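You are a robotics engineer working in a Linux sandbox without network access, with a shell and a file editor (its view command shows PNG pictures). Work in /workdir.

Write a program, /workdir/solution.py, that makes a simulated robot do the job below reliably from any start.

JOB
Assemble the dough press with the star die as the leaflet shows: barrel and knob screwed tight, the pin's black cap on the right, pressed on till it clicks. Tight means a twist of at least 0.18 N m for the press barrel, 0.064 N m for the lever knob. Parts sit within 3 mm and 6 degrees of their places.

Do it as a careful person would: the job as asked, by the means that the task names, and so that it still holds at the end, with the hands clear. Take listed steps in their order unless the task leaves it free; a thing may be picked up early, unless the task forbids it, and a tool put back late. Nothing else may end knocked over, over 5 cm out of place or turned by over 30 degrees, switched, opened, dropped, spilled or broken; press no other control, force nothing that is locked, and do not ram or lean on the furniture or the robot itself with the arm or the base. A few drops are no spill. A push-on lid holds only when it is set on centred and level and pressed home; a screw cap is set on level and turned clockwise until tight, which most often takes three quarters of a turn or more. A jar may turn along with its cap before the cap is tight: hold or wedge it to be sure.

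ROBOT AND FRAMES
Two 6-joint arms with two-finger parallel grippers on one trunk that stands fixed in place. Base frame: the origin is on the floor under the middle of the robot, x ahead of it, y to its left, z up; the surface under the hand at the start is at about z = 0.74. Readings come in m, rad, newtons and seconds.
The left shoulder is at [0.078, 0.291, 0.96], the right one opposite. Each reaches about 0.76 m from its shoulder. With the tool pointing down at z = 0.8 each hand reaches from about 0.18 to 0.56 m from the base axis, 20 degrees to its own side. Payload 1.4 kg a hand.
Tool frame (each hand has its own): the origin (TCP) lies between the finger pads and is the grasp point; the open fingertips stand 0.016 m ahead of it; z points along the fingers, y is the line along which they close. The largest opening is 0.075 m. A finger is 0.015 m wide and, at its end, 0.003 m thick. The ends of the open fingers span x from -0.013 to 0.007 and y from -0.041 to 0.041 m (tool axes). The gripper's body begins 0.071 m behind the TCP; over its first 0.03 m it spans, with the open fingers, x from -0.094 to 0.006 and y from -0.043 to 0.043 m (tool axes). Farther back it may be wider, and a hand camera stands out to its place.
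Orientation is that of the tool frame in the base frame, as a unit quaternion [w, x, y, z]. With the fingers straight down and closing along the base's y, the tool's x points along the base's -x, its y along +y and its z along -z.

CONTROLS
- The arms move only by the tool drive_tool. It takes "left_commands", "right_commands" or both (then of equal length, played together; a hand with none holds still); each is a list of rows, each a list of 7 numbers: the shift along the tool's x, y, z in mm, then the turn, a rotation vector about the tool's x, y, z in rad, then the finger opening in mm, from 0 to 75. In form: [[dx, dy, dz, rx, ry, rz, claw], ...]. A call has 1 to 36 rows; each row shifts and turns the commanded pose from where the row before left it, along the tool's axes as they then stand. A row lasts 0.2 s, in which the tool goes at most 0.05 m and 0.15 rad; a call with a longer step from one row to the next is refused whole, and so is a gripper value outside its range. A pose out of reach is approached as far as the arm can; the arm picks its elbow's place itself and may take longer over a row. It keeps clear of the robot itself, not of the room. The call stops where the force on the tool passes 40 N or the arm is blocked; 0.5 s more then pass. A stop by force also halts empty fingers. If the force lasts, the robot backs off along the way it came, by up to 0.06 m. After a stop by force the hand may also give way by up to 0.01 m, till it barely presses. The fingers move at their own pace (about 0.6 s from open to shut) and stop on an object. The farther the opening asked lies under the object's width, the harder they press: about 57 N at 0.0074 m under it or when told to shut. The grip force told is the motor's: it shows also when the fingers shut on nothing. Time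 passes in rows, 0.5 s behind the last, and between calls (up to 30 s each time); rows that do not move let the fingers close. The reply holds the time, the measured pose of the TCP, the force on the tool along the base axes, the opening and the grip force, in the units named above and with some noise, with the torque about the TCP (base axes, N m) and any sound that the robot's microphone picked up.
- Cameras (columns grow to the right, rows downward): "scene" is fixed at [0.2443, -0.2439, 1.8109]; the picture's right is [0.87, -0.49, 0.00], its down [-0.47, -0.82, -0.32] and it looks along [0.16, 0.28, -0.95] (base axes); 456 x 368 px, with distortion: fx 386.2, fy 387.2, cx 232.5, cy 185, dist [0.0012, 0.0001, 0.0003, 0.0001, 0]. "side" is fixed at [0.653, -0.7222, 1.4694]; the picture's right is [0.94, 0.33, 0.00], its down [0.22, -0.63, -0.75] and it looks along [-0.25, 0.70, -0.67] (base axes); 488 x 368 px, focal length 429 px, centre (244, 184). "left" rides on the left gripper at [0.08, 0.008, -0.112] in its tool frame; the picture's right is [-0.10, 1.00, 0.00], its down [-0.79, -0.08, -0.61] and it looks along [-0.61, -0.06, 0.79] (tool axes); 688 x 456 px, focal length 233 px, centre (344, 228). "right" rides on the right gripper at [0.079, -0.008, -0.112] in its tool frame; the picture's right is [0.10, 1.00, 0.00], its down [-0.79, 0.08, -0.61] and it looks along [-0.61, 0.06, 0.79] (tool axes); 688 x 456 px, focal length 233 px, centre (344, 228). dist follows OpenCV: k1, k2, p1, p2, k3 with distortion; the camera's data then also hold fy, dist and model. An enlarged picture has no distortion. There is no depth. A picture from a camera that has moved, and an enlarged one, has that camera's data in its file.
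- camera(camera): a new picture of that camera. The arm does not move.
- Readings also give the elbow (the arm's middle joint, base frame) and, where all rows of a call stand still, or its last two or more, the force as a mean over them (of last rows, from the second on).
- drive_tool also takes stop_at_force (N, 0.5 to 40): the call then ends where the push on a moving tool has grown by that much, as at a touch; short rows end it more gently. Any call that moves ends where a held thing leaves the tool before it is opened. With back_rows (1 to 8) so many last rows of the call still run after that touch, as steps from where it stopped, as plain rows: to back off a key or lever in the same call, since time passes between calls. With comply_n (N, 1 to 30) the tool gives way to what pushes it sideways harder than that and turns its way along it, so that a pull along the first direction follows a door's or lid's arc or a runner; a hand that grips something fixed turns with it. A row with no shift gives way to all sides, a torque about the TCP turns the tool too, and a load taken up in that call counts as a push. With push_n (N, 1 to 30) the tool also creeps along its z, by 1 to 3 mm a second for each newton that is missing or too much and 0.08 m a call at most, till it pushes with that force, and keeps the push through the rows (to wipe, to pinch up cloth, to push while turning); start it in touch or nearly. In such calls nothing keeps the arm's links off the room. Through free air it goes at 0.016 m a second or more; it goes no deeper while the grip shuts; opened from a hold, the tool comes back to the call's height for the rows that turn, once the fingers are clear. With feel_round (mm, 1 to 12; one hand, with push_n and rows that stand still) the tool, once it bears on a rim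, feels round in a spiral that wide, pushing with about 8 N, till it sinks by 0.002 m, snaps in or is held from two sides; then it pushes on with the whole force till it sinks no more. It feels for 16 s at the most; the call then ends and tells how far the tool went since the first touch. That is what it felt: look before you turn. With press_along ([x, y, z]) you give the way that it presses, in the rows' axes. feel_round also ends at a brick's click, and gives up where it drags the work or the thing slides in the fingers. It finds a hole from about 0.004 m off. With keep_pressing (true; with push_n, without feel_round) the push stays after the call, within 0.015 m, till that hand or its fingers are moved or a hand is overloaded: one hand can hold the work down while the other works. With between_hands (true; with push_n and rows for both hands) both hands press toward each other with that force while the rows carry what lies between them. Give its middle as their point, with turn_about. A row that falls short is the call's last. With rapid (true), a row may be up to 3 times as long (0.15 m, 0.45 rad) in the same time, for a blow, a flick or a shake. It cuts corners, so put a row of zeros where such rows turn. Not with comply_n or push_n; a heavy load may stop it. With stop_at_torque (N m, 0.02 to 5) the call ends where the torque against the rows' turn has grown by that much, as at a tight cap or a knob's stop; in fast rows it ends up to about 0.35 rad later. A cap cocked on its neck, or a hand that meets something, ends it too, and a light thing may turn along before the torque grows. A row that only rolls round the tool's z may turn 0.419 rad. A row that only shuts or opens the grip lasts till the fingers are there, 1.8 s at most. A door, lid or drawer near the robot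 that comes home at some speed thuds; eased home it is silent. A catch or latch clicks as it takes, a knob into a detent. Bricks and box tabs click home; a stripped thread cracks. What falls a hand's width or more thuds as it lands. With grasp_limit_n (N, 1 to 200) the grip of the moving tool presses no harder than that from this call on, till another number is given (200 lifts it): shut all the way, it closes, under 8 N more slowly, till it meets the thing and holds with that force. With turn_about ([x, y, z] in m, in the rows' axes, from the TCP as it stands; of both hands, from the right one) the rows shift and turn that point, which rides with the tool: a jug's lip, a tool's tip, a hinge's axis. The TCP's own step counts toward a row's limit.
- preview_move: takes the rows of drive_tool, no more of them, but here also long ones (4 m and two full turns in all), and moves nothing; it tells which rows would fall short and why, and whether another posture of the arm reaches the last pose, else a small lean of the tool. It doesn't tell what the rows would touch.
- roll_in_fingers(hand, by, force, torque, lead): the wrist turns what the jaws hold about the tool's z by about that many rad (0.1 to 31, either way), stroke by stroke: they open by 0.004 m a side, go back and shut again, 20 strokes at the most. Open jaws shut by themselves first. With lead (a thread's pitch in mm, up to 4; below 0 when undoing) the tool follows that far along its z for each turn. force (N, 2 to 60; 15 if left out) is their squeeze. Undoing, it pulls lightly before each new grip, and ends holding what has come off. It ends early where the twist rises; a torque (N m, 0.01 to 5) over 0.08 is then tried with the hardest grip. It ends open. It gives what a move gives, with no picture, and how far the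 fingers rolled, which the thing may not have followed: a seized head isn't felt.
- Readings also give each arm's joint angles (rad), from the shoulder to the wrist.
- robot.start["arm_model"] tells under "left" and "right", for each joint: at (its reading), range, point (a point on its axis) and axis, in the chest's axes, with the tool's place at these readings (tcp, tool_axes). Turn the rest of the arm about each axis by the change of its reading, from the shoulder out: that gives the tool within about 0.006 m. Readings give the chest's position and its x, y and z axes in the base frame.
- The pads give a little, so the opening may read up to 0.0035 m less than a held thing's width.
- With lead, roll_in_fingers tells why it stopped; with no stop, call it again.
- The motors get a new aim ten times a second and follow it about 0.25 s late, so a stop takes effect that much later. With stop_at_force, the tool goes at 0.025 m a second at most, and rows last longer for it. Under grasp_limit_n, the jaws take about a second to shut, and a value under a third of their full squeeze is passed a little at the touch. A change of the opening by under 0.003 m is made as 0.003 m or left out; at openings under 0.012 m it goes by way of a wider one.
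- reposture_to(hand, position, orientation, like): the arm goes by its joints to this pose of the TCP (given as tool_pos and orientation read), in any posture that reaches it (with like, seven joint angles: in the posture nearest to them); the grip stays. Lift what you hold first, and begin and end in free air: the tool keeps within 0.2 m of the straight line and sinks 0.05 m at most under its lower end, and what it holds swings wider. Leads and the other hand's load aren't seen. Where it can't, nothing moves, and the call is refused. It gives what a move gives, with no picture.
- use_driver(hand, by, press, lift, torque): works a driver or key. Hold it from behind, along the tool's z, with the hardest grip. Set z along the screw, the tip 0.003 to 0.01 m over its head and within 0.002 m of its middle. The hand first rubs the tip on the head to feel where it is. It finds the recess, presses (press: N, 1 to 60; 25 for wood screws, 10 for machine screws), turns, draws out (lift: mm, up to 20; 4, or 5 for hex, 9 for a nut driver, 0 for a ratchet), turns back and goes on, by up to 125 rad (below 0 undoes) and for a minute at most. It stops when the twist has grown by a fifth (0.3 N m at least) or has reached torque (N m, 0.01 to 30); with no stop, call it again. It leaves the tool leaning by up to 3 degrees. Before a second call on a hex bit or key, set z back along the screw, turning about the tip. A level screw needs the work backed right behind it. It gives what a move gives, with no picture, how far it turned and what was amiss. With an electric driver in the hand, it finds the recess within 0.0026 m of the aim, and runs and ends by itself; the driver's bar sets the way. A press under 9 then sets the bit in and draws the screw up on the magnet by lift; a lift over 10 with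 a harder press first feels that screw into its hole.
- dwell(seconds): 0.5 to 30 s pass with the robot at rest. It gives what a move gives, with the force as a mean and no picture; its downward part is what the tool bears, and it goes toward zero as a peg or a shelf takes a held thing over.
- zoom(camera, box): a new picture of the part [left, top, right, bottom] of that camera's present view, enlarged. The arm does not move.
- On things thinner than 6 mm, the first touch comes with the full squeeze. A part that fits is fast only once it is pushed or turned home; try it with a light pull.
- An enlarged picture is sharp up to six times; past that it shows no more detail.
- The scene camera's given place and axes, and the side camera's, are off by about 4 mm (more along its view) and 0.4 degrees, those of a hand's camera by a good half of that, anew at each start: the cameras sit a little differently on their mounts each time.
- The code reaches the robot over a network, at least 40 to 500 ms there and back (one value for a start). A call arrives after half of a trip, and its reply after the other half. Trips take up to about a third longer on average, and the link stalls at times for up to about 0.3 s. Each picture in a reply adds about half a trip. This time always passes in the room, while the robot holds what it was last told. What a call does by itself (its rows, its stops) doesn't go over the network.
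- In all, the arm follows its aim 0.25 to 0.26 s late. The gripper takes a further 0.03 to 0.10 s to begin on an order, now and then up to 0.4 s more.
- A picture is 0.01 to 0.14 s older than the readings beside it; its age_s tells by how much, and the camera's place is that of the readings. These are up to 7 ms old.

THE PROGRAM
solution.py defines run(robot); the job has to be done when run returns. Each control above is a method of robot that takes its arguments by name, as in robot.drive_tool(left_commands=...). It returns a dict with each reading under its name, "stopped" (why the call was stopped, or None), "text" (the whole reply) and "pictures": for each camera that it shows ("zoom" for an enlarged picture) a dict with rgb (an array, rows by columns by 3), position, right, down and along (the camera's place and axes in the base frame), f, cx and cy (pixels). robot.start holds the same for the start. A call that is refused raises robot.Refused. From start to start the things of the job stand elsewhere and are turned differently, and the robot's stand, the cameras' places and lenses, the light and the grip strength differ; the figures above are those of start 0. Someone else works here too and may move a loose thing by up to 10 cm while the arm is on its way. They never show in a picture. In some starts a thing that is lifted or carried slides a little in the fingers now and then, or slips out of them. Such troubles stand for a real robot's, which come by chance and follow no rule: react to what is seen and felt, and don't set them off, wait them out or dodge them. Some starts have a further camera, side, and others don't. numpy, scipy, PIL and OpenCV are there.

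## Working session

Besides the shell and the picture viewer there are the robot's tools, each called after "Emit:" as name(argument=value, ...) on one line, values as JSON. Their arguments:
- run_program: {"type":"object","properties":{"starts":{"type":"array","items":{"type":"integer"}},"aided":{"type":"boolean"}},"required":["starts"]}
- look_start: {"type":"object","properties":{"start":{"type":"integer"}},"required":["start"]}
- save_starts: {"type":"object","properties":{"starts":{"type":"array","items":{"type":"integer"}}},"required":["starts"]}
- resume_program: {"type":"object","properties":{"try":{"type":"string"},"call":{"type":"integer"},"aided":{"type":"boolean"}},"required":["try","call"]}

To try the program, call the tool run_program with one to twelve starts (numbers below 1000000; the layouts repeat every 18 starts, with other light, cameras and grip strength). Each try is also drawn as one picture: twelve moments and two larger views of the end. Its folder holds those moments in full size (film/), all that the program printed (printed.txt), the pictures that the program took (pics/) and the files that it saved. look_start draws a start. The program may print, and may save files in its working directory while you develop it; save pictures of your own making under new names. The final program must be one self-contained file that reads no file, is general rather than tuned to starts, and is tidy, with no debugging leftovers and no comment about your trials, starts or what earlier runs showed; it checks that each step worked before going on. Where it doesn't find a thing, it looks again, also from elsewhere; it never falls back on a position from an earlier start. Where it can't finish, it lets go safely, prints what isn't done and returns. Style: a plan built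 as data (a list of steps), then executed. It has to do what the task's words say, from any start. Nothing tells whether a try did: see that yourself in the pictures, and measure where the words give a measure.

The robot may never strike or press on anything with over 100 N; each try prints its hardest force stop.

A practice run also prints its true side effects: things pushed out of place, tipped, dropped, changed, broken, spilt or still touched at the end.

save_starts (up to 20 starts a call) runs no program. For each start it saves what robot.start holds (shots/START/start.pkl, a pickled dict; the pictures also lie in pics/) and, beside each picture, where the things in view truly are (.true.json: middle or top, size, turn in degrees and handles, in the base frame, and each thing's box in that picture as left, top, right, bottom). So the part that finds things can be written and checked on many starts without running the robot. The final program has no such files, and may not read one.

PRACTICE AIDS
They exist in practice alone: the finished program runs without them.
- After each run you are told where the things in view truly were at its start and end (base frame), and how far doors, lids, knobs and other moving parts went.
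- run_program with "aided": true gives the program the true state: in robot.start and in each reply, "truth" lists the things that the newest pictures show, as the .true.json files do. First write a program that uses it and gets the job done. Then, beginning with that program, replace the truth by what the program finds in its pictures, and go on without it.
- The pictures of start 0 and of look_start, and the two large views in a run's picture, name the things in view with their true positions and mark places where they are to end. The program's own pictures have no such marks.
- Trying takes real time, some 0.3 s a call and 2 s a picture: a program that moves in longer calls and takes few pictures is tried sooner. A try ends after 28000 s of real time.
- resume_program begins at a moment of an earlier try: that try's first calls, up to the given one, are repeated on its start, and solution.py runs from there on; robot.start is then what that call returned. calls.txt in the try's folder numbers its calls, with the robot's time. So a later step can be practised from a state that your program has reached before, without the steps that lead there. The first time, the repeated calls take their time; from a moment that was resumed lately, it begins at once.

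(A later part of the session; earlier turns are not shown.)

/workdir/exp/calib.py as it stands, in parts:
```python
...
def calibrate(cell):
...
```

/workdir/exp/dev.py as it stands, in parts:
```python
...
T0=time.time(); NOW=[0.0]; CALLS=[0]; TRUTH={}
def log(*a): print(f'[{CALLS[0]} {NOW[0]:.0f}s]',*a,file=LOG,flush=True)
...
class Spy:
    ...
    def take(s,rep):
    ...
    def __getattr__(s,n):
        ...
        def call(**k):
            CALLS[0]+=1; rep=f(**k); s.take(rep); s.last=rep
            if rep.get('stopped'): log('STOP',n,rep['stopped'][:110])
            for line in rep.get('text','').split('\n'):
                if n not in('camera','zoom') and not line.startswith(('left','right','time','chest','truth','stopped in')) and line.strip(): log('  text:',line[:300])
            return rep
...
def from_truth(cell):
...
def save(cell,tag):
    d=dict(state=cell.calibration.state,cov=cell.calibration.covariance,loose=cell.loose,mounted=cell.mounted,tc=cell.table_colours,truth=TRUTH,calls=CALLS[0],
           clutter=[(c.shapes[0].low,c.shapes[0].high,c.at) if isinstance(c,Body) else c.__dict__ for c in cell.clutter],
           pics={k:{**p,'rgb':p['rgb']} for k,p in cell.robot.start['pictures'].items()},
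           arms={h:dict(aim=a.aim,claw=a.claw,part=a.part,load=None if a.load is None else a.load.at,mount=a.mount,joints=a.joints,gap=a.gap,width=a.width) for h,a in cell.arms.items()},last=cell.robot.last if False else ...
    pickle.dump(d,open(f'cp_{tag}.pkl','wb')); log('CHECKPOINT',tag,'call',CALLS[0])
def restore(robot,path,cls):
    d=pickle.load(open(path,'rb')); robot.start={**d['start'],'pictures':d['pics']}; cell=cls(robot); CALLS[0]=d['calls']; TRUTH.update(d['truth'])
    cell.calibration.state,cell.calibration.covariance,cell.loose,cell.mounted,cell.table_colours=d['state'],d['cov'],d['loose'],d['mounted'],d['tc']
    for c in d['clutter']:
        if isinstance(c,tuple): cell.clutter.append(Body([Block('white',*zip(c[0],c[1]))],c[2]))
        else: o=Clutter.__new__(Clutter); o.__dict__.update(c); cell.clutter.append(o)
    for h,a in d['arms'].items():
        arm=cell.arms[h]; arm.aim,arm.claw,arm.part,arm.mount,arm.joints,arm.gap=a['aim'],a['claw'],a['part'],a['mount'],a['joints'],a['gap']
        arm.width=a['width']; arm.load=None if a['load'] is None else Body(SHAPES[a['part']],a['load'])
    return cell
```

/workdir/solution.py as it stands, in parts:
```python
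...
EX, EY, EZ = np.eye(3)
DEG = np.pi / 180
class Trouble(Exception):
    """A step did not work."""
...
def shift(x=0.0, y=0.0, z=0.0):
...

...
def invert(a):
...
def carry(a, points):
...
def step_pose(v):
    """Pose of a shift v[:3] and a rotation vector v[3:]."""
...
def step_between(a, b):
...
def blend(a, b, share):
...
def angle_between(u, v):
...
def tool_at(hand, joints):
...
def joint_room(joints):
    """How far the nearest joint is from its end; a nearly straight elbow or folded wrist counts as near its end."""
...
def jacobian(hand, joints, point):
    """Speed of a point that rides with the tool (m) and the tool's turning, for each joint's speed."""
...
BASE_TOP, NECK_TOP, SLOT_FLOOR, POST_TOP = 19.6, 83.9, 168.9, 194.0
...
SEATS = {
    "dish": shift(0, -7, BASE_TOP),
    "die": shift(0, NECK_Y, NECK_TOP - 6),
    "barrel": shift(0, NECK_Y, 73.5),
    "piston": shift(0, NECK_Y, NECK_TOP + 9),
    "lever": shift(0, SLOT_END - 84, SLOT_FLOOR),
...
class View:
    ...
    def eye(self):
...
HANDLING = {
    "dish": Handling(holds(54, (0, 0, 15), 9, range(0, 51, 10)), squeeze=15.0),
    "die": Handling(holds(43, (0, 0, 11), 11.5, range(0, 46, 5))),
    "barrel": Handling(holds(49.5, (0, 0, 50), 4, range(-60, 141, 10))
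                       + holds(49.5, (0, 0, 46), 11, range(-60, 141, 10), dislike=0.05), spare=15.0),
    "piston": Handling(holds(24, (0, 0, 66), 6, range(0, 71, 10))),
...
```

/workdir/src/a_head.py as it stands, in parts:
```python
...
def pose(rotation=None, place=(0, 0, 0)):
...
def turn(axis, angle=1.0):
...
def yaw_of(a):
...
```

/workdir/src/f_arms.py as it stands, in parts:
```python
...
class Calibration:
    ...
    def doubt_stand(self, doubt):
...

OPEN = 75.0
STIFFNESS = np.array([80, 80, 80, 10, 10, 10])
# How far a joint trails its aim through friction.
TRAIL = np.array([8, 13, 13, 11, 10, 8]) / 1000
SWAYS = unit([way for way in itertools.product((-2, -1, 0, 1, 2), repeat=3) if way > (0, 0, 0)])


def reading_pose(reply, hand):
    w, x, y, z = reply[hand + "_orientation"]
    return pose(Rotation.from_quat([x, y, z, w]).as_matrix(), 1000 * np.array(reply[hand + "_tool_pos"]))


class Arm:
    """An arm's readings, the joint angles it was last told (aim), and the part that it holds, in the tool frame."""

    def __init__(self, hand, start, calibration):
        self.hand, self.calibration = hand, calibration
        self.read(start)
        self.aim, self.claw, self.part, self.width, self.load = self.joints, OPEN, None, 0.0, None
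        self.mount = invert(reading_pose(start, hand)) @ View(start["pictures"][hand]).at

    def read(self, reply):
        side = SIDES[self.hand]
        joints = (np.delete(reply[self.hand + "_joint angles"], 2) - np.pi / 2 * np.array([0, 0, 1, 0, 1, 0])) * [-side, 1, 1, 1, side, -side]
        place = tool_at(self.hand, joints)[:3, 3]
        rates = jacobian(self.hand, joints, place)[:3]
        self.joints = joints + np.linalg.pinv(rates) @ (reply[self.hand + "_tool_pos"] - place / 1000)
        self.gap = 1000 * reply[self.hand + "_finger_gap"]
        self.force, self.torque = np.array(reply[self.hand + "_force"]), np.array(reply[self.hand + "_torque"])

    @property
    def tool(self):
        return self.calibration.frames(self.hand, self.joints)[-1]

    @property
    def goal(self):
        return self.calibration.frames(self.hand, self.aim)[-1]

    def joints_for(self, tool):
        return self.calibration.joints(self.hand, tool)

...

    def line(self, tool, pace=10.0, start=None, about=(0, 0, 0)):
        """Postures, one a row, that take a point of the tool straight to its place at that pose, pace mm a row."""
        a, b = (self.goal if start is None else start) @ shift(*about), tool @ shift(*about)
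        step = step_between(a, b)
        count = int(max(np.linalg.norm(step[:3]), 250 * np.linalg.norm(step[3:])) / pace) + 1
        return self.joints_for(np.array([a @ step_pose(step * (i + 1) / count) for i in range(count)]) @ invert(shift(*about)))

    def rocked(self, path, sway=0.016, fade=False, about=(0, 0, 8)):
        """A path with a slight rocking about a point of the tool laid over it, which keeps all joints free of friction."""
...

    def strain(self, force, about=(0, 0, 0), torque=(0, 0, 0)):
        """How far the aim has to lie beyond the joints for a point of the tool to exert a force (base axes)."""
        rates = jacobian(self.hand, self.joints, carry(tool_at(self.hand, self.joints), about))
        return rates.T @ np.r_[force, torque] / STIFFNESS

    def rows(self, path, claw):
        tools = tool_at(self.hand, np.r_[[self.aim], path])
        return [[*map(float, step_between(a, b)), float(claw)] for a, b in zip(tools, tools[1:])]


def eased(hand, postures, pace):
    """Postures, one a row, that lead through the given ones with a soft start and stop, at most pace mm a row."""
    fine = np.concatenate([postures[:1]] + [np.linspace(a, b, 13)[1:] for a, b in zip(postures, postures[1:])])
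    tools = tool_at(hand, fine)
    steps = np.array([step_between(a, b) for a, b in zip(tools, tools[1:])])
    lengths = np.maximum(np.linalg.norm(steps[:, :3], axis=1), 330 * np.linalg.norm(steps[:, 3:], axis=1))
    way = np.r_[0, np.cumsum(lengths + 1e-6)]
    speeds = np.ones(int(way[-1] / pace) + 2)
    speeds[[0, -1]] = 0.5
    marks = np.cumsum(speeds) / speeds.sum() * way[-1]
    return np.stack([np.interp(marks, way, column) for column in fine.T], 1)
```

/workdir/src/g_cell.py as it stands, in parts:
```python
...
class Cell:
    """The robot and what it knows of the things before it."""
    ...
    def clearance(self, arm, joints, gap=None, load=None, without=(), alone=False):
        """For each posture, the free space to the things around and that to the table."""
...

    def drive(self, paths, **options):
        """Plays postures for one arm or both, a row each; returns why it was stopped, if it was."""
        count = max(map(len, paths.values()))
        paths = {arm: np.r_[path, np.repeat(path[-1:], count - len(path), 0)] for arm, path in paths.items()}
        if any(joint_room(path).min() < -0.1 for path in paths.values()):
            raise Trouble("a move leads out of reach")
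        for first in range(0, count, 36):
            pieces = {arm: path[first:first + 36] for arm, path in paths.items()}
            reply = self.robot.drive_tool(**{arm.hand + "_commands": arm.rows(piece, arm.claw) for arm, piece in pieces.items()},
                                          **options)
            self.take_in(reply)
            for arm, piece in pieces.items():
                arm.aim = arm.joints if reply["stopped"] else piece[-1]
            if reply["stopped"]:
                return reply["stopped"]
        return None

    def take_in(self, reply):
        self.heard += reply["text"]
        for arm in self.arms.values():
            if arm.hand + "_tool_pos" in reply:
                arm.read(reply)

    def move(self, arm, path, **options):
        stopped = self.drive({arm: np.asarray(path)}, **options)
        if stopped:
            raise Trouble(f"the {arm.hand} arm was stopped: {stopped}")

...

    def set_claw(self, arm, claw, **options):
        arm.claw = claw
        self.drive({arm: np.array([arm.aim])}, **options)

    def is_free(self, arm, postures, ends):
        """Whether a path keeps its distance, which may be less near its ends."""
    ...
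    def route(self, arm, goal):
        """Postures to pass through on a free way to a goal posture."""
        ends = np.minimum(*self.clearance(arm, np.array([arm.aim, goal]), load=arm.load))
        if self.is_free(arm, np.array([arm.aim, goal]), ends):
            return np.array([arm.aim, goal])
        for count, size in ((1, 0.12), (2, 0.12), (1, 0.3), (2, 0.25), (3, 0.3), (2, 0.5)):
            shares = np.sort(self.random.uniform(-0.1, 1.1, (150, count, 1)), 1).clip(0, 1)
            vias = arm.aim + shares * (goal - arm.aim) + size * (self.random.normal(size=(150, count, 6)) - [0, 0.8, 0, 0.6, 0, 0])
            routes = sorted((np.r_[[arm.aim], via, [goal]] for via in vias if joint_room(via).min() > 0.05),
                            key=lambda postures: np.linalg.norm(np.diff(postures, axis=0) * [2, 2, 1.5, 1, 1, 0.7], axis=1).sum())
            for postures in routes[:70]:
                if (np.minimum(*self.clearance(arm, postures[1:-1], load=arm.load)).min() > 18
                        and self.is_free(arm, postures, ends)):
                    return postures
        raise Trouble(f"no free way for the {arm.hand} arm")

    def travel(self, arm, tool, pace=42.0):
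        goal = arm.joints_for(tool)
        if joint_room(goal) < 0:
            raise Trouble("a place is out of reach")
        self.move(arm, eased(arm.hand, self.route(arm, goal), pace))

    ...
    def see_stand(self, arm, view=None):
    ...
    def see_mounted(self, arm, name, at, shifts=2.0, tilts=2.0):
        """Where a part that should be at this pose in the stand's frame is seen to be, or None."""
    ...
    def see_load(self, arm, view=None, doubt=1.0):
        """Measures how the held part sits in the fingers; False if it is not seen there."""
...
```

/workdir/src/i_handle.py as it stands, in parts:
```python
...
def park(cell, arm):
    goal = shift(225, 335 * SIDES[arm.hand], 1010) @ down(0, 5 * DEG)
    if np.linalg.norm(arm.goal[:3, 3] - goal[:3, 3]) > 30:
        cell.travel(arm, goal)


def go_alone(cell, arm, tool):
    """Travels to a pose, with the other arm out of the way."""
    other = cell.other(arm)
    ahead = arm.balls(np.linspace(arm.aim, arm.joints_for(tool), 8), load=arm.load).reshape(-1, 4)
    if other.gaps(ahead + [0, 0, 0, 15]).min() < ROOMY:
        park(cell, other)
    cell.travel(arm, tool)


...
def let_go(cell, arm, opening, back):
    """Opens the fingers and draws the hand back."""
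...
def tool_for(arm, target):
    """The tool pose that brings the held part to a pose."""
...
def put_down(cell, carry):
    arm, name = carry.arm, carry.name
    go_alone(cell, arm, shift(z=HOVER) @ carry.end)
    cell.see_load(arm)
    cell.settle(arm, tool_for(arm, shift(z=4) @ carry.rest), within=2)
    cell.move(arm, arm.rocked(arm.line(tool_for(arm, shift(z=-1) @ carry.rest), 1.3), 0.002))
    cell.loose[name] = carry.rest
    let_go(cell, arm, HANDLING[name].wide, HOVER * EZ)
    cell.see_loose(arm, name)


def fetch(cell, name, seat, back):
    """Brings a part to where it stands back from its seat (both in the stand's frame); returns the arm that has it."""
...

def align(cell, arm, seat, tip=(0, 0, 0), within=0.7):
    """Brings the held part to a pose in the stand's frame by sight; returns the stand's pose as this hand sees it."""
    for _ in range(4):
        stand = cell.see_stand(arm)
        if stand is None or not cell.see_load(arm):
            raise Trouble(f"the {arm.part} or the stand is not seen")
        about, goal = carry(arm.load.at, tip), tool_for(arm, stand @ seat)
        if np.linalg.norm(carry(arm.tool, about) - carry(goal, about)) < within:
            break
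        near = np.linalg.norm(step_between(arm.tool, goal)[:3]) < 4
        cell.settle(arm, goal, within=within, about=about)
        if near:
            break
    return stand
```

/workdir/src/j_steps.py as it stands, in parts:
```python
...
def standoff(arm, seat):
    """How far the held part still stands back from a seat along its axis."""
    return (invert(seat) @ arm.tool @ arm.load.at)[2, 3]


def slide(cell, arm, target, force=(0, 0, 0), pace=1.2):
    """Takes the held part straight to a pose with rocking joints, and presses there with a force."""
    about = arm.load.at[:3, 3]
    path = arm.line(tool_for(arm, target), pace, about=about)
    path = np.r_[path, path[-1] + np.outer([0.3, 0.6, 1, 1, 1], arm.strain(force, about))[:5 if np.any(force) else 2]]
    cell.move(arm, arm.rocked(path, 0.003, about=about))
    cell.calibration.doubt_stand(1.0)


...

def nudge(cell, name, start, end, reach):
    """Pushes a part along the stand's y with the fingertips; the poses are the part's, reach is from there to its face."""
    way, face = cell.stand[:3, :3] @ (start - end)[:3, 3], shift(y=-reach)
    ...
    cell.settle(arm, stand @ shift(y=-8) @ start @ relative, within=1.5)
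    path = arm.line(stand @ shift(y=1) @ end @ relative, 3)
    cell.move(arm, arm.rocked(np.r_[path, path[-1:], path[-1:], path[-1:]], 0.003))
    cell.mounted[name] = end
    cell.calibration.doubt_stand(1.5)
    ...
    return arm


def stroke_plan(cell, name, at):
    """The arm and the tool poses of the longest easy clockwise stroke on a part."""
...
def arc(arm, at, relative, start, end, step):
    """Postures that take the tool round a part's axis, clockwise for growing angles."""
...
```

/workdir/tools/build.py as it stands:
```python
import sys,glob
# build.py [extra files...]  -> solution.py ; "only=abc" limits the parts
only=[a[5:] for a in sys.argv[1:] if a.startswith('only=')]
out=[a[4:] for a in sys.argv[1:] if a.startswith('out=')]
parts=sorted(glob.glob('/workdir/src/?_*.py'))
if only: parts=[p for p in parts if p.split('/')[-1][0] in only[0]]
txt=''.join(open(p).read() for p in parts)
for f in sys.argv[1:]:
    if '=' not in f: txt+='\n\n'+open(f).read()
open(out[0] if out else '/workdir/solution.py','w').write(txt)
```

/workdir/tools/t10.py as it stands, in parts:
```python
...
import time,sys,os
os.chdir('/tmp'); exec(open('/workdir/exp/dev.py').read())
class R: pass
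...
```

```bash
cd /workdir; python3 - <<'EOF'
p='src/f_arms.py'; s=open(p).read()
a=s.index('OPEN = 75.0'); b=s.index('def reading_pose')
s=s[:a]+'''OPEN = 75.0
STIFFNESS = np.array([80, 80, 80, 10, 10, 10])


class Lag:
    """How far each joint rests behind its aim: a bias, and the trail of its friction against its last motion."""

    def __init__(self):
        self.state = np.c_[np.zeros(6), [0.005, 0.012, 0.009, 0.008, 0.006, 0.006]]
        self.covariance = np.tile(np.diag([0.008, 0.003]) ** 2, (6, 1, 1))

    def at(self, signs):
        return self.state[:, 0] + signs * self.state[:, 1]

    def doubt_bias(self):
        self.covariance[:, 0, 0] += 0.015 ** 2

    def learn(self, signs, moved, lags):
        surprises = lags - self.at(signs)
        for j in np.flatnonzero((signs * moved > 0.002) | (signs * surprises > 0.004)):
            rates, doubt = np.array([1, signs[j]]), self.covariance[j] + np.eye(2) * 0.001 ** 2
            variance = rates @ doubt @ rates + 0.0035 ** 2
            gain = doubt @ rates / variance
            self.state[j] += gain * np.clip(surprises[j], -2.5 * variance ** 0.5, 2.5 * variance ** 0.5)
            self.covariance[j] = doubt - np.outer(gain, rates @ doubt)


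'''+s[b:]
s=s.replace('''        self.hand, self.calibration = hand, calibration
''','''        self.hand, self.calibration, self.lag = hand, calibration, Lag()
''')
a=s.index('    @property\n    def goal(self)'); b=s.index('    def joints_for(self, tool)')
s=s[:a]+s[b:]
a=s.index('    def line(self'); b=s.index('    def strain(self')
s=s[:a]+'''    def line(self, tool, pace=10.0, about=(0, 0, 0)):
        """Postures, one a row, that take a point of the tool straight to its place at that pose, pace mm a row."""
        a, b = self.tool @ shift(*about), tool @ shift(*about)
        step = step_between(a, b)
        count = int(max(np.linalg.norm(step[:3]), 250 * np.linalg.norm(step[3:])) / pace) + 1
        return self.joints_for(np.array([a @ step_pose(step * (i + 1) / count) for i in range(count)]) @ invert(shift(*about)))

    def lead(self, path, knock=0.0):
        """Aims that make the joints follow a path in spite of friction, and the way in which each turns last.

        Slight knocks keep slow joints from sticking.
        """
        path = np.r_[[self.joints], path]
        signs = np.sign(np.diff(path, axis=0)) * (np.ptp(path, axis=0) > 0.002)
        signs = np.r_[signs[:1], signs]
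        aims = path + self.lag.at(signs)
        if knock:
            aims = np.r_[aims + knock * signs * (-1) ** np.arange(len(aims))[::-1, None], aims[-1:]]
        return aims, signs[-1]

'''+s[b:]
a=s.index('    def rows(self'); b=s.index('def eased(')
s=s[:a]+'''    def paced(self, aims):
        """The aims, with more between them where a step is too long for a row."""
        aims = np.r_[[self.aim], aims]
        counts = (row_lengths(self.hand, aims) / 47).astype(int) + 1
        return np.concatenate([np.linspace(a, b, count + 1)[1:] for a, b, count in zip(aims, aims[1:], counts)])

    def rows(self, aims):
        tools = tool_at(self.hand, np.r_[[self.aim], aims])
        return [[*map(float, step_between(a, b)), float(self.claw)] for a, b in zip(tools, tools[1:])]


def row_lengths(hand, postures):
    """The tool's steps between postures in mm, with turns counted as the robot limits them."""
    tools = tool_at(hand, postures)
    steps = np.array([step_between(a, b) for a, b in zip(tools, tools[1:])])
    return np.maximum(np.linalg.norm(steps[:, :3], axis=1), 333 * np.linalg.norm(steps[:, 3:], axis=1))


'''+s[b:]
s=s.replace('''    tools = tool_at(hand, fine)
    steps = np.array([step_between(a, b) for a, b in zip(tools, tools[1:])])
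    lengths = np.maximum(np.linalg.norm(steps[:, :3], axis=1), 330 * np.linalg.norm(steps[:, 3:], axis=1))
    way = np.r_[0, np.cumsum(lengths + 1e-6)]''','''    way = np.r_[0, np.cumsum(row_lengths(hand, fine) + 1e-6)]''')
a=s.index('def reading_pose'); b=s.index('class Arm')
s=s[:a]+s[b:]
s=s.replace('''invert(reading_pose(start, hand)) @ View''','''invert(tool_at(hand, self.joints)) @ View''')
open(p,'w').write(s)

p='src/g_cell.py'; s=open(p).read()
a=s.index('    def drive(self'); b=s.index('    def take_in(self')
s=s[:a]+'''    def drive(self, aims, **options):
        """Plays aims for one arm or both, a row each; returns why it was stopped, if it was."""
        if not all(np.isfinite(path).all() and joint_room(path).min() > -0.15 for path in aims.values()):
            raise Trouble("a move leads out of reach")
        aims = {arm: arm.paced(path) for arm, path in aims.items()}
        count = max(map(len, aims.values()))
        aims = {arm: np.r_[path, np.repeat(path[-1:], count - len(path), 0)] for arm, path in aims.items()}
        for first in range(0, count, 36):
            pieces = {arm: path[first:first + 36] for arm, path in aims.items()}
            reply = self.robot.drive_tool(**{arm.hand + "_commands": arm.rows(piece) for arm, piece in pieces.items()}, **options)
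            self.take_in(reply)
            for arm, piece in pieces.items():
                arm.aim = piece[-1]
                if reply["stopped"]:
                    arm.aim = arm.joints
                    arm.lag.doubt_bias()
            if reply["stopped"]:
                return reply["stopped"]
        return None

'''+s[b:]
a=s.index('    def move(self'); b=s.index('    def set_claw(self')
s=s[:a]+'''    def move(self, arm, path, knock=0.0, free=False):
        """Follows postures; a slow move through free air also tells how the joints lag."""
        before, (aims, signs) = arm.joints, arm.lead(path, knock)
        stopped = self.drive({arm: aims})
        if stopped:
            raise Trouble(f"the {arm.hand} arm was stopped: {stopped}")
        if free:
            arm.lag.learn(signs, arm.joints - before, arm.aim - arm.joints)

    def glide(self, arm, tool, pace=3.0, about=(0, 0, 0), free=True):
        self.move(arm, arm.line(tool, pace, about), 0.004, free)

    def settle(self, arm, tool, within=1.5, about=(0, 0, 8)):
        """Goes straight to a pose in free air until a point of the tool is near enough; returns how far off it is."""
        def off():
            return np.linalg.norm((carry(arm.tool, about) - carry(tool, about)) * [1, 1, 0.7])

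        if off() > 20:
            self.move(arm, arm.line(blend(arm.tool, tool, 1 - 9 / off()), 12, about), free=True)
        for _ in range(4):
            self.glide(arm, tool, about=about)
            if off() < within:
                break
        return off()

    def relax(self, arm):
        """Takes the strain out of an arm."""
        self.drive({arm: np.linspace(arm.aim, arm.joints + arm.lag.at(0), 4)[1:]})

'''+s[b:]
s=s.replace('''        ends = np.minimum(*self.clearance(arm, np.array([arm.aim, goal]), load=arm.load))
        if self.is_free(arm, np.array([arm.aim, goal]), ends):
            return np.array([arm.aim, goal])''','''        start = arm.joints
        ends = np.minimum(*self.clearance(arm, np.array([start, goal]), load=arm.load))
        if self.is_free(arm, np.array([start, goal]), ends):
            return np.array([start, goal])''')
s=s.replace('vias = arm.aim + shares * (goal - arm.aim)','vias = start + shares * (goal - start)').replace('np.r_[[arm.aim], via, [goal]]','np.r_[[start], via, [goal]]')
s=s.replace('def travel(self, arm, tool, pace=42.0)','def travel(self, arm, tool, pace=38.0)')
open(p,'w').write(s)

p='src/i_handle.py'; s=open(p).read()
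s=s.replace('arm.goal','arm.tool').replace('np.linspace(arm.aim, arm.joints_for(tool), 8)','np.linspace(arm.joints, arm.joints_for(tool), 8)')
s=s.replace('''    lift = arm.line(shift(z=handling.lift) @ arm.tool, 5 if name == "pin" else 12)
    cell.move(arm, arm.rocked(lift, 0.004) if name == "pin" else lift)
''','''    cell.move(arm, arm.line(shift(z=handling.lift) @ arm.tool, 5 if name == "pin" else 12))
''')
s=s.replace('''    cell.move(arm, arm.rocked(arm.line(tool_for(arm, shift(z=-1) @ carry.rest), 1.3), 0.002))
''','''    cell.glide(arm, tool_for(arm, shift(z=-1.5) @ carry.rest), 2, free=False)
''')
a=s.index('def align(')
s=s[:a]+'''def align(cell, arm, seat):
    """Brings the held part to a pose in the stand's frame by sight; returns the stand's pose as this hand sees it."""
    for _ in range(4):
        stand = cell.see_stand(arm)
        if stand is None or not cell.see_load(arm):
            raise Trouble(f"the {arm.part} or the stand is not seen")
        goal = tool_for(arm, stand @ seat)
        if np.linalg.norm(step_between(arm.tool @ arm.load.at, goal @ arm.load.at)[:3]) < 4:
            break
        cell.settle(arm, goal, 2.0, arm.load.at[:3, 3])
    return stand
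'''
open(p,'w').write(s)

p='src/j_steps.py'; s=open(p).read()
a=s.index('def slide('); b=s.index('def nudge(')
s=s[:a]+'''def slide(cell, arm, target, pace=2.0):
    """Takes the held part straight toward a pose, in or near touch."""
    cell.glide(arm, tool_for(arm, target), pace, arm.load.at[:3, 3], free=False)
    cell.calibration.doubt_stand(0.7)


SEARCH = [(0, 0), (0, 0)] + [(r * np.cos(a), r * np.sin(a)) for r, a in zip([1.6] * 4 + [2.8] * 6, np.arange(10) * 2.4)]


def enter(cell, arm, seat, clear, depth=7.0):
    """Leads the held part's foot into the mouth that lies clear mm back from its seat. Returns the seat as seen."""
    for x, y in SEARCH:
        found = align(cell, arm, seat @ shift(x, y, clear + 6)) @ seat
        for _ in range(2):
            slide(cell, arm, found @ shift(x, y, clear - depth))
            if standoff(arm, found) < clear - depth / 2:
                return found @ shift(x / 2, y / 2)
        cell.glide(arm, tool_for(arm, found @ shift(z=clear + 6)), about=arm.load.at[:3, 3])
    raise Trouble(f"the {arm.part} does not go in")


def bottom(cell, arm, seat, beyond=3.0):
    """Slides the held part on until it goes no farther; returns how far it then stands back from its seat."""
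    for _ in range(4):
        before = standoff(arm, seat)
        slide(cell, arm, seat @ shift(z=-beyond), 3.0 if before > 15 else 2.0)
        if standoff(arm, seat) < 1.0 or before - standoff(arm, seat) < 0.7:
            break
    return standoff(arm, seat)


'''+s[b:]
s=s.replace('''    path = arm.line(stand @ shift(y=1) @ end @ relative, 3)
    cell.move(arm, arm.rocked(np.r_[path, path[-1:], path[-1:], path[-1:]], 0.003))
''','''    cell.glide(arm, stand @ shift(y=-6) @ end @ relative, 5, free=False)
    for _ in range(2):
        cell.glide(arm, stand @ shift(y=1.5) @ end @ relative, 2, free=False)
''')
open(p,'w').write(s)

p='exp/dev.py'; s=open(p).read()
s=s.replace("gap=a.gap,width=a.width)","gap=a.gap,width=a.width,lag=(a.lag.state,a.lag.covariance))")
s=s.replace("        arm.width=a['width'];","        if 'lag' in a: arm.lag.state,arm.lag.covariance=a['lag']\n        arm.width=a['width'];")
s=s.replace("CALLS[0]+=1; rep=f(**k); s.take(rep); s.last=rep","""CALLS[0]+=1; rep=f(**k); s.take(rep); s.last=rep""")
open(p,'w').write(s)
EOF
cat > exp/steps.py <<'EOF'
def off(cell,name,at):
    if at is None: log(name,'NOT SEEN'); return
    d=invert(SEATS[name])@at; log('SEAT',name,d[:3,3],'tilt',round(angle_between(d[:3,2],EZ)/DEG,1))
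def w2(arm,seat,tag):
    d=invert(seat)@arm.tool@arm.load.at; log(tag,d[:3,3],'axis',d[:2,2]/DEG,'F',arm.force,'T',arm.torque,'gap',round(arm.gap,1))
_slide=slide
def slide(cell,arm,target,*a,**k):
    _slide(cell,arm,target,*a,**k); w2(arm,target,'  slide-target')
_settle=Cell.settle
def settle_(s,arm,tool,*a,**k):
    c=CALLS[0]; r=_settle(s,arm,tool,*a,**k); log('  settle',round(r,1),'calls',CALLS[0]-c); return r
Cell.settle=settle_
def do_dish(cell):
    start=shift(0,-68,BASE_TOP)
    arm=fetch(cell,'dish',start,np.array([0,0,35.])); stand=align(cell,arm,shift(z=7)@start)
    bottom(cell,arm,stand@start,1.5); cell.relax(arm)
    cell.mounted['dish']=start; let_go(cell,arm,68,35*EZ)
    arm=nudge(cell,'dish',start,SEATS['dish'],27); off(cell,'dish',cell.see_mounted(arm,'dish',SEATS['dish']))
def do_drop(cell,name,clear,hover,rest=0,depth=7):
    seat=SEATS[name]@shift(z=rest)
    arm=fetch(cell,name,seat,np.array([0,0,clear+hover])); found=enter(cell,arm,seat,clear,depth); log('bottom',bottom(cell,arm,found)); cell.relax(arm)
    cell.mounted[name]=seat; let_go(cell,arm,HANDLING[name].slack,30*EZ)
    at=cell.see_mounted(arm,name,seat,(2,2,5)); off(cell,name,at)
    if at is not None: cell.mounted[name]=at
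EOF
cat > exp/e6.py <<'EOF'
def run(robot):
    robot=Spy(robot); cell=Cell(robot); from_truth(cell); calibrate(cell); save(cell,'cal')
    do_dish(cell); save(cell,'dish')
    do_drop(cell,'die',6,25,depth=6); save(cell,'die')
    do_drop(cell,'barrel',12.2,20,7.3); save(cell,'barrel')
    log('real',time.time()-T0)
EOF
python3 tools/build.py exp/dev.py exp/calib.py exp/steps.py exp/e6.py; python3 -c "import ast;ast.parse(open('solution.py').read())"; grep -n "goal\b\|rocked\|TRAIL" src/*.py
```

```text
src/g_cell.py:107:    def route(self, arm, goal):
src/g_cell.py:108:        """Postures to pass through on a free way to a goal posture."""
src/g_cell.py:110:        ends = np.minimum(*self.clearance(arm, np.array([start, goal]), load=arm.load))
src/g_cell.py:111:        if self.is_free(arm, np.array([start, goal]), ends):
src/g_cell.py:112:            return np.array([start, goal])
src/g_cell.py:115:            vias = start + shares * (goal - start) + size * (self.random.normal(size=(150, count, 6)) - [0, 0.8, 0, 0.6, 0, 0])
src/g_cell.py:116:            routes = sorted((np.r_[[start], via, [goal]] for via in vias if joint_room(via).min() > 0.05),
src/g_cell.py:125:        goal = arm.joints_for(tool)
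src/g_cell.py:126:        if joint_room(goal) < 0:
src/g_cell.py:128:        self.move(arm, eased(arm.hand, self.route(arm, goal), pace))
src/i_handle.py:6:    goal = shift(225, 335 * SIDES[arm.hand], 1010) @ down(0, 5 * DEG)
src/i_handle.py:7:    if np.linalg.norm(arm.tool[:3, 3] - goal[:3, 3]) > 30:
src/i_handle.py:8:        cell.travel(arm, goal)
src/i_handle.py:97:        goal = tool_for(arm, stand @ seat)
src/i_handle.py:98:        if np.linalg.norm(step_between(arm.tool @ arm.load.at, goal @ arm.load.at)[:3]) < 4:
src/i_handle.py:100:        cell.settle(arm, goal, 2.0, arm.load.at[:3, 3])
```

Emit:
run_program(starts=[7,5], aided=true)

```text
start 7: the program crashed; ended at 123 s after 84 calls; force stops 0; side effects: none; picture: runs/018_start7/film.png
truly, at the start (base frame, m): press stand middle [0.496, 0.088, 0.837], turned -88.0 degrees; catch dish middle [0.326, 0.316, 0.751], turned -92.0 degrees; star die middle [0.31, -0.022, 0.747], turned 122.0 degrees; press piston middle [0.44, -0.127, 0.777], turned 175.0 degrees; press lever middle [0.445, 0.376, 0.756], turned 55.0 degrees; pivot pin middle [0.544, 0.265, 0.78], turned 51.0 degrees; press barrel middle [0.528, -0.046, 0.775], turned 87.0 degrees; pin cap middle [0.443, -0.027, 0.749], turned -164.0 degrees; lever knob middle [0.382, -0.013, 0.757], turned 116.0 degrees; salt dough tub middle [0.358, -0.33, 0.771], turned -78.0 degrees; brown carton left bottom flap middle [0.323, -0.515, 0.748], turned to 0.0 degrees (shut 90.0, open 0.0); brown carton front bottom flap middle [0.319, -0.545, 0.742], turned to 0.0 degrees (shut 90.0, open 0.0); brown carton left wall middle [0.403, -0.515, 0.748], turned to 2.0 degrees (shut 90.0, open 0.0); play colour box middle [0.483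, -0.325, 0.765], turned -97.0 degrees; brown carton left top flap middle [0.483, -0.515, 0.748], turned to 0.0 degrees (shut 90.0, open 0.0); pin block middle [0.544, 0.265, 0.762], turned -129.0 degrees
truly, at the end (base frame, m): press stand middle [0.496, 0.088, 0.837], turned -88.0 degrees; catch dish middle [0.488, 0.087, 0.771], turned -62.0 degrees; star die middle [0.488, 0.088, 0.826], turned 167.0 degrees; press piston middle [0.44, -0.127, 0.777], turned 175.0 degrees; press lever middle [0.445, 0.376, 0.756], turned 55.0 degrees; pivot pin middle [0.544, 0.265, 0.78], turned 51.0 degrees; press barrel middle [0.488, -0.098, 0.775], turned 87.0 degrees; pin cap middle [0.443, -0.027, 0.749], turned -164.0 degrees; lever knob middle [0.382, -0.013, 0.757], turned 116.0 degrees; noodle die middle [0.328, -0.1, 0.747], turned 90.0 degrees; dough press leaflet middle [0.759, 0.044, 0.873], turned -83.0 degrees; door lever middle [0.089, 0.572, 1.021], turned to -0.0 degrees (shut 0.0, open 40.0); play colour box middle [0.483, -0.325, 0.765], turned -97.0 degrees; pin block middle [0.544, 0.265, 0.762], turned -129.0 degrees; salt dough tub middle [0.358, -0.33, 0.771], turned -78.0 degrees
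truly, parts that move: brown carton left bottom flap turns from 90 (shut) to 0 (open) degrees: 0 at the start, 0 to 0 on the way, 0 at the end; brown carton front bottom flap turns from 90 (shut) to 0 (open) degrees: 0 at the start, 0 to 0 on the way, 0 at the end; brown carton left wall turns from 90 (shut) to 0 (open) degrees: 2 at the start, 2 to 2 on the way, 2 at the end; brown carton left top flap turns from 90 (shut) to 0 (open) degrees: 0 at the start, 0 to 0 on the way, 0 at the end; door lever turns from 0 (shut) to 40 (open) degrees: -0 at the start, -0 to -0 on the way, -0 at the end
Traceback (most recent call last):
  File "solution.py", line 1531, in run
    do_drop(cell,'barrel',12.2,20,7.3); save(cell,'barrel')
    ~~~~~~~^^^^^^^^^^^^^^^^^^^^^^^^^^^
  File "solution.py", line 1521, in do_drop
    arm=fetch(cell,name,seat,np.array([0,0,clear+hover])); found=enter(cell,arm,seat,clear,depth); log('bottom',bottom(cell,arm,found)); cell.relax(arm)
  File "solution.py", line 1281, in fetch
    raise Trouble(f"the {name} could not be fetched")
<run_path>.Trouble: the barrel could not be fetched

start 5: the program crashed; ended at 53 s after 28 calls; force stops 0; side effects: none; picture: runs/018_start5/film.png
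truly, at the start (base frame, m): press stand middle [0.507, 0.091, 0.837], turned -93.0 degrees; catch dish middle [0.288, 0.168, 0.751], turned 102.0 degrees; star die middle [0.462, -0.161, 0.747], turned 91.0 degrees; press piston middle [0.406, 0.219, 0.777], turned 180.0 degrees; press lever middle [0.346, 0.335, 0.756], turned 97.0 degrees; pivot pin middle [0.515, 0.203, 0.78], turned 117.0 degrees; press barrel middle [0.588, -0.067, 0.766], turned 137.0 degrees; pin cap middle [0.397, -0.178, 0.749], turned -41.0 degrees; lever knob middle [0.466, -0.088, 0.757], turned 25.0 degrees; salt dough tub middle [0.358, -0.38, 0.771], turned -78.0 degrees; brown carton left bottom flap middle [0.323, -0.565, 0.748], turned to 0.0 degrees (shut 90.0, open 0.0); brown carton front bottom flap middle [0.319, -0.595, 0.742], turned to 0.0 degrees (shut 90.0, open 0.0); brown carton left wall middle [0.403, -0.565, 0.748], turned to 2.0 degrees (shut 90.0, open 0.0); brown carton middle [0.403, -0.595, 0.742], turned -90.0 degrees; play colour box middle [0.483, -0.375, 0.765], turned -97.0 degrees; pin block middle [0.515, 0.203, 0.762], turned -63.0 degrees
truly, at the end (base frame, m): press stand middle [0.507, 0.091, 0.837], turned -93.0 degrees; catch dish middle [0.441, 0.092, 0.771], turned 150.0 degrees; star die middle [0.462, -0.161, 0.747], turned 91.0 degrees; press piston middle [0.406, 0.219, 0.777], turned 180.0 degrees; press lever middle [0.346, 0.335, 0.756], turned 97.0 degrees; pivot pin middle [0.515, 0.203, 0.78], turned 117.0 degrees; press barrel middle [0.588, -0.067, 0.766], turned 137.0 degrees; pin cap middle [0.397, -0.178, 0.749], turned -41.0 degrees; lever knob middle [0.466, -0.088, 0.757], turned 25.0 degrees; pin block middle [0.515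, 0.203, 0.762], turned -63.0 degrees; noodle die middle [0.328, -0.15, 0.747], turned 90.0 degrees; dough press leaflet middle [0.785, -0.142, 0.873], turned -90.0 degrees; play colour box middle [0.483, -0.375, 0.765], turned -97.0 degrees; salt dough tub middle [0.358, -0.38, 0.771], turned -78.0 degrees
truly, parts that move: brown carton left bottom flap turns from 90 (shut) to 0 (open) degrees: 0 at the start, 0 to 0 on the way, 0 at the end; brown carton front bottom flap turns from 90 (shut) to 0 (open) degrees: 0 at the start, 0 to 0 on the way, 0 at the end; brown carton left wall turns from 90 (shut) to 0 (open) degrees: 2 at the start, 2 to 2 on the way, 2 at the end; door lever turns from 0 (shut) to 40 (open) degrees: -0 at the start, -0 to -0 on the way, -0 at the end
Traceback (most recent call last):
  File "solution.py", line 1529, in run
    do_dish(cell); save(cell,'dish')
    ~~~~~~~^^^^^^
  File "solution.py", line 1515, in do_dish
    arm=fetch(cell,'dish',start,np.array([0,0,35.])); stand=align(cell,arm,shift(z=7)@start)
                                                            ~~~~~^^^^^^^^^^^^^^^^^^^^^^^^^^^
  File "solution.py", line 1293, in align
    cell.settle(arm, goal, 2.0, arm.load.at[:3, 3])
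    ~~~~~~~~~~~^^^^^^^^^^^^^^^^^^^^^^^^^^^^^^^^^^^^
  File "solution.py", line 1511, in settle_
    c=CALLS[0]; r=_settle(s,arm,tool,*a,**k); log('  settle',round(r,1),'calls',CALLS[0]-c); return r
                  ~~~~~~~^^^^^^^^^^^^^^^^^^^
  File "solution.py", line 928, in settle
    self.move(arm, arm.line(blend(arm.tool, tool, 1 - 9 / off()), 12, about), free=True)
    ~~~~~~~~~^^^^^^^^^^^^^^^^^^^^^^^^^^^^^^^^^^^^^^^^^^^^^^^^^^^^^^^^^^^^^^^^^^^^^^^^^^^
  File "solution.py", line 915, in move
    raise Trouble(f"the {arm.hand} arm was stopped: {stopped}")
<run_path>.Trouble: the left arm was stopped: stopped in row 3 (left hand): the held thing left the tool; the commanded pose is now the measured one
```

```bash
cd /workdir; cat runs/018_start*/log.txt | grep -v "fit 0"
```

```text
[15 31s] CHECKPOINT cal call 15
[21 42s]   settle 0.6 calls 4
[28 53s] STOP drive_tool stopped in row 3 (left hand): the held thing left the tool; the commanded pose is now the measured one
[15 29s] CHECKPOINT cal call 15
[20 36s]   settle 0.5 calls 3
[28 47s]   settle 1.6 calls 2
[31 50s]   slide-target [0.58 4.12 3.3 ] axis [-0.12 -0.74] F [ 0.7 -0.2  0.2] T [-0.04  0.01  0.  ] gap 52.6
[32 52s]   slide-target [1.44 3.25 2.87] axis [-0.35 -0.62] F [1.2 0.3 3.8] T [0.01 0.05 0.02] gap 52.6
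[39 64s]   settle 1.3 calls 2
[45 72s] SEAT dish [1.71 0.14 1.33] tilt 0.9
[45 72s] CHECKPOINT dish call 45
[49 80s]   settle 1.3 calls 2
[58 95s]   settle 1.9 calls 2
[61 97s]   slide-target [ 0.24 -0.4   2.71] axis [-0.03 -0.18] F [-0.2  1.4  2.7] T [ 0.02  0.04 -0.01] gap 41.7
[62 99s]   slide-target [-0.15 -0.09  5.71] axis [-0.06 -0.18] F [-2.5  0.6  1.8] T [-0.02 -0.01  0.06] gap 41.7
[62 99s] bottom 2.7127408260950183
[67 102s] SEAT die [ 0.15  0.57 -0.35] tilt 0.1
[67 102s] CHECKPOINT die call 67
```

```bash
cd /workdir; cat runs/018_start5/log.txt | tail -8; cat runs/018_start5/calls.txt | tail -12; ls runs/018_start5/fits/*.jpg; python3 tools/mont.py view/a.png 3 0.7 $(ls runs/018_start5/fits/*.jpg | tail -5)
```

```text
[15 31s]    fit 006_stand sup 0.93 cov 0.87 n 774 f 536 moved [ 1.   0.4 -2.8 -0.   0.   0.3] sd [0.2 0.1 0.2 0.1 0.1 0.1]
[15 31s] CHECKPOINT cal call 15
[17 35s]    fit 007_dish sup 0.76 cov 0.76 n 440 f 699 moved [-1.3  4.6 -2.   0.4 -0.1  0.1] sd [0.2 0.1 0.2 0.2 0.1 5. ]
[21 42s]   settle 0.6 calls 4
[24 46s]    fit 008_dish sup 0.73 cov 0.71 n 658 f 966 moved [-1.5  0.4 -0.5 -0.1  0.3 -0. ] sd [0.1 0.1 0.1 0.1 0.1 0.7]
[26 49s]    fit 009_stand sup 0.88 cov 0.95 n 293 f 299 moved [ 0.9 -0.7 -0.4  0.   0.1 -0.1] sd [0.2 0.3 0.2 0.2 0.2 0.1]
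[27 49s]    fit 010_dish sup 0.69 cov 0.81 n 655 f 966 moved [-0.9 -0.6  0.3  0.   0.1  0. ] sd [0.1 0.1 0.1 0.1 0.1 0.7]
[28 53s] STOP drive_tool stopped in row 3 (left hand): the held thing left the tool; the commanded pose is now the measured one
17 34.9 s zoom
18 36.6 s drive_tool
19 38.8 s drive_tool
20 40.1 s drive_tool
21 41.6 s drive_tool
22 44.0 s drive_tool
23 45.7 s drive_tool
24 46.0 s zoom
25 48.8 s drive_tool
26 49.0 s zoom
27 49.5 s zoom
28 52.7 s drive_tool
runs/018_start5/fits/001_stand.jpg
runs/018_start5/fits/002_stand.jpg
runs/018_start5/fits/003_stand.jpg
runs/018_start5/fits/004_stand.jpg
runs/018_start5/fits/005_stand.jpg
runs/018_start5/fits/006_stand.jpg
runs/018_start5/fits/007_dish.jpg
runs/018_start5/fits/008_dish.jpg
runs/018_start5/fits/009_stand.jpg
runs/018_start5/fits/010_dish.jpg
```

View /workdir/view/a.png

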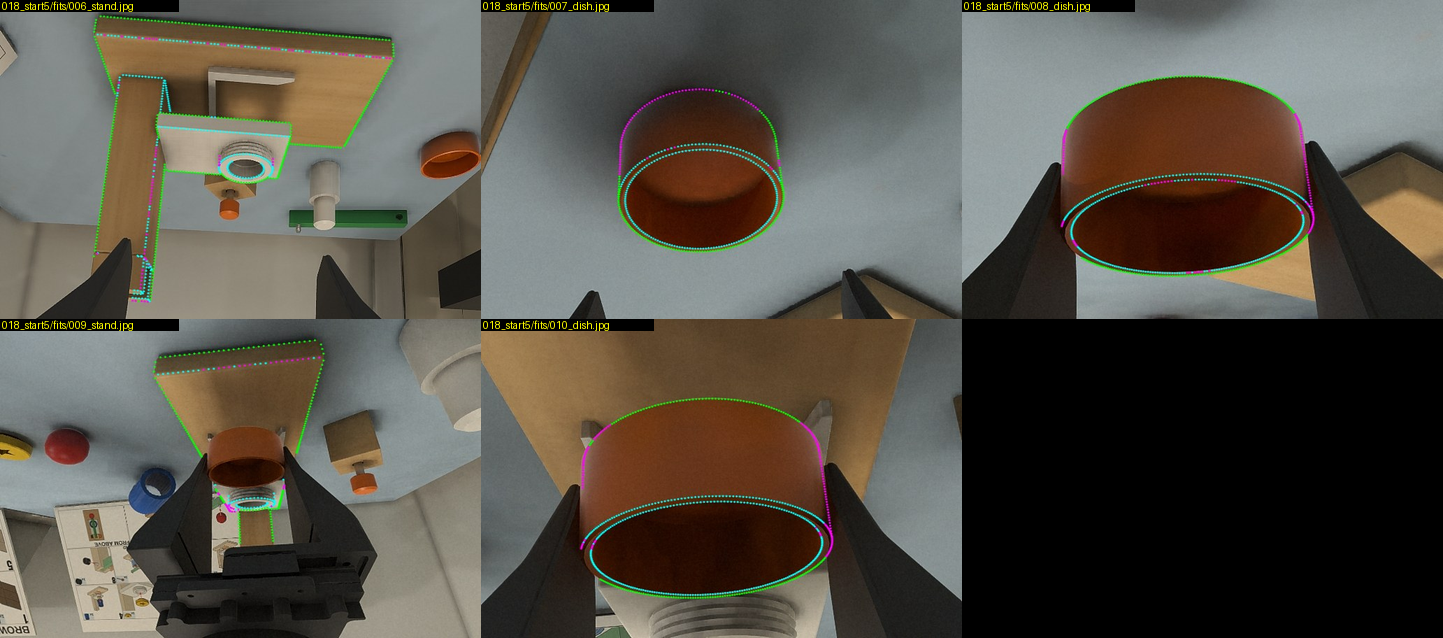

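```bash
cd /workdir; python3 - <<'EOF'
p='src/f_arms.py'; s=open(p).read()
a=s.index('    def strain(self'); b=s.index('    def paced(self')
s=s[:a]+'''    def strain(self, joints, force, about=(0, 0, 0), torque=(0, 0, 0)):
        """How far the aim has to lie beyond a posture for a point of the tool to exert a force (base axes)."""
        rates = jacobian(self.hand, joints, carry(tool_at(self.hand, joints), about))
        return rates.T @ np.r_[force, torque] / STIFFNESS

'''+s[b:]
open(p,'w').write(s)
EOF
cat > exp/e8.py <<'EOF'
def run(robot):
    robot=Spy(robot); cell=restore(robot,'/workdir/runs/011_start7/cp_barrel.pkl',Cell)
    name='barrel'; H=HANDLING[name]; z=7.3
    at=cell.stand@SEATS[name]@shift(z=z)
    arm,first,span=stroke_plan(cell,name,at); rel=invert(at)@first; log(arm.hand,span/DEG,'tilt',angle_between(first[:3,2],-EZ)/DEG,rel[:3,3])
    arm.claw=H.slack; go_alone(cell,arm,shift(z=25)@first); yaw0=yaw_of(at)
    for k in range(9):
        s=cell.see_stand(arm); s=cell.stand if s is None else s
        m=cell.see_mounted(arm,name,SEATS[name]@shift(z=z),(1,1,2)); off(cell,name,m); log('stand',s[:2,3],round(yaw_of(s)/DEG,1))
        if m is not None: z=(invert(SEATS[name])@m)[2,3]
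        at=pose(turn(EZ,yaw0)[:3,:3],carry(s@SEATS[name],[0,0,z]))
        cell.settle(arm,at@rel); cell.set_claw(arm,0,grasp_limit_n=25)
        def state(tag):
            d=invert(at)@arm.tool@invert(rel); log(tag,'ang',round(-yaw_of(d)/DEG,1),'pos',d[:3,3],'tilt',d[:2,2]/DEG,'F',arm.force,'T',arm.torque,'gap',round(arm.gap,1))
        state('closed'); ab=carry(invert(rel),[0,0,45]); F=-8*EZ
        n=3; stop=None
        for i in range(n):
            path=arc(arm,at,rel,span*i/n,span*(i+1)/n,0.09)
            aims,_=arm.lead(path); aims=aims+[arm.strain(q,F,ab) for q in np.r_[[arm.joints],path]]
            if i==0: cell.drive({arm:np.linspace(arm.aim,aims[0],4)[1:]}); state('pressed')
            stop=cell.drive({arm:aims[1:]},stop_at_torque=0.35); state(f'turn {i}')
            if stop: break
        cell.relax(arm); state('relaxed'); cell.set_claw(arm,H.slack); cell.calibration.doubt_stand(3)
        ang=-yaw_of(invert(at)@arm.tool@invert(rel))
        cell.move(arm,arc(arm,at,rel,ang,0,0.12),free=True)
        save(cell,f's{k}')
        if stop: break
    s=cell.see_stand(arm); m=cell.see_mounted(arm,name,SEATS[name]@shift(z=z),(1,1,2)); off(cell,name,m); log('stand',s[:2,3],round(yaw_of(s)/DEG,1))
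    log('real',time.time()-T0)
EOF
python3 tools/build.py exp/dev.py exp/calib.py exp/steps.py exp/e8.py
```

```text
(no output)
```

Emit:
resume_program(try="011_start7", call=99, aided=true)

```text
start 7: the program ran to its end; ended at 296 s after 80 calls; force stops 0; side effects: none; picture: runs/019_start7/film.png
truly, at the start (base frame, m): press stand middle [0.496, 0.088, 0.837], turned -88.0 degrees; catch dish middle [0.326, 0.316, 0.751], turned -92.0 degrees; star die middle [0.31, -0.022, 0.747], turned 122.0 degrees; press piston middle [0.44, -0.127, 0.777], turned 175.0 degrees; press lever middle [0.445, 0.376, 0.756], turned 55.0 degrees; pivot pin middle [0.544, 0.265, 0.78], turned 51.0 degrees; press barrel middle [0.528, -0.046, 0.775], turned 87.0 degrees; pin cap middle [0.443, -0.027, 0.749], turned -164.0 degrees; lever knob middle [0.382, -0.013, 0.757], turned 116.0 degrees; salt dough tub middle [0.358, -0.33, 0.771], turned -78.0 degrees; brown carton left bottom flap middle [0.323, -0.515, 0.748], turned to 0.0 degrees (shut 90.0, open 0.0); brown carton front bottom flap middle [0.319, -0.545, 0.742], turned to 0.0 degrees (shut 90.0, open 0.0); brown carton left wall middle [0.403, -0.515, 0.748], turned to 2.0 degrees (shut 90.0, open 0.0); play colour box middle [0.483, -0.325, 0.765], turned -97.0 degrees; brown carton left top flap middle [0.483, -0.515, 0.748], turned to 0.0 degrees (shut 90.0, open 0.0); pin block middle [0.544, 0.265, 0.762], turned -129.0 degrees
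truly, at the end (base frame, m): press stand middle [0.496, 0.087, 0.837], turned -88.0 degrees; catch dish middle [0.489, 0.088, 0.771], turned -114.0 degrees; star die middle [0.489, 0.087, 0.826], turned 166.0 degrees; press piston middle [0.44, -0.127, 0.777], turned 175.0 degrees; press lever middle [0.445, 0.376, 0.756], turned 55.0 degrees; pivot pin middle [0.544, 0.265, 0.78], turned 51.0 degrees; press barrel middle [0.489, 0.087, 0.85], turned 104.0 degrees; pin cap middle [0.443, -0.027, 0.749], turned -164.0 degrees; lever knob middle [0.382, -0.013, 0.757], turned 116.0 degrees; pin block middle [0.544, 0.265, 0.762], turned -129.0 degrees; salt dough tub middle [0.358, -0.33, 0.771], turned -78.0 degrees; noodle die middle [0.328, -0.1, 0.747], turned 90.0 degrees; dough press leaflet middle [0.759, 0.044, 0.873], turned -83.0 degrees; brown carton left bottom flap middle [0.323, -0.515, 0.748], turned to 0.0 degrees (shut 90.0, open 0.0); brown carton front bottom flap middle [0.319, -0.545, 0.742], turned to 0.0 degrees (shut 90.0, open 0.0); play colour box middle [0.483, -0.325, 0.765], turned -97.0 degrees
truly, parts that move: brown carton left bottom flap turns from 90 (shut) to 0 (open) degrees: 0 at the start, 0 to 0 on the way, 0 at the end; brown carton front bottom flap turns from 90 (shut) to 0 (open) degrees: 0 at the start, 0 to 0 on the way, 0 at the end; brown carton left wall turns from 90 (shut) to 0 (open) degrees: 2 at the start, 2 to 2 on the way, 2 at the end; brown carton left top flap turns from 90 (shut) to 0 (open) degrees: 0 at the start, 0 to 0 on the way, 0 at the end; door lever turns from 0 (shut) to 40 (open) degrees: -0 at the start, -0 to -0 on the way, -0 at the end
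```

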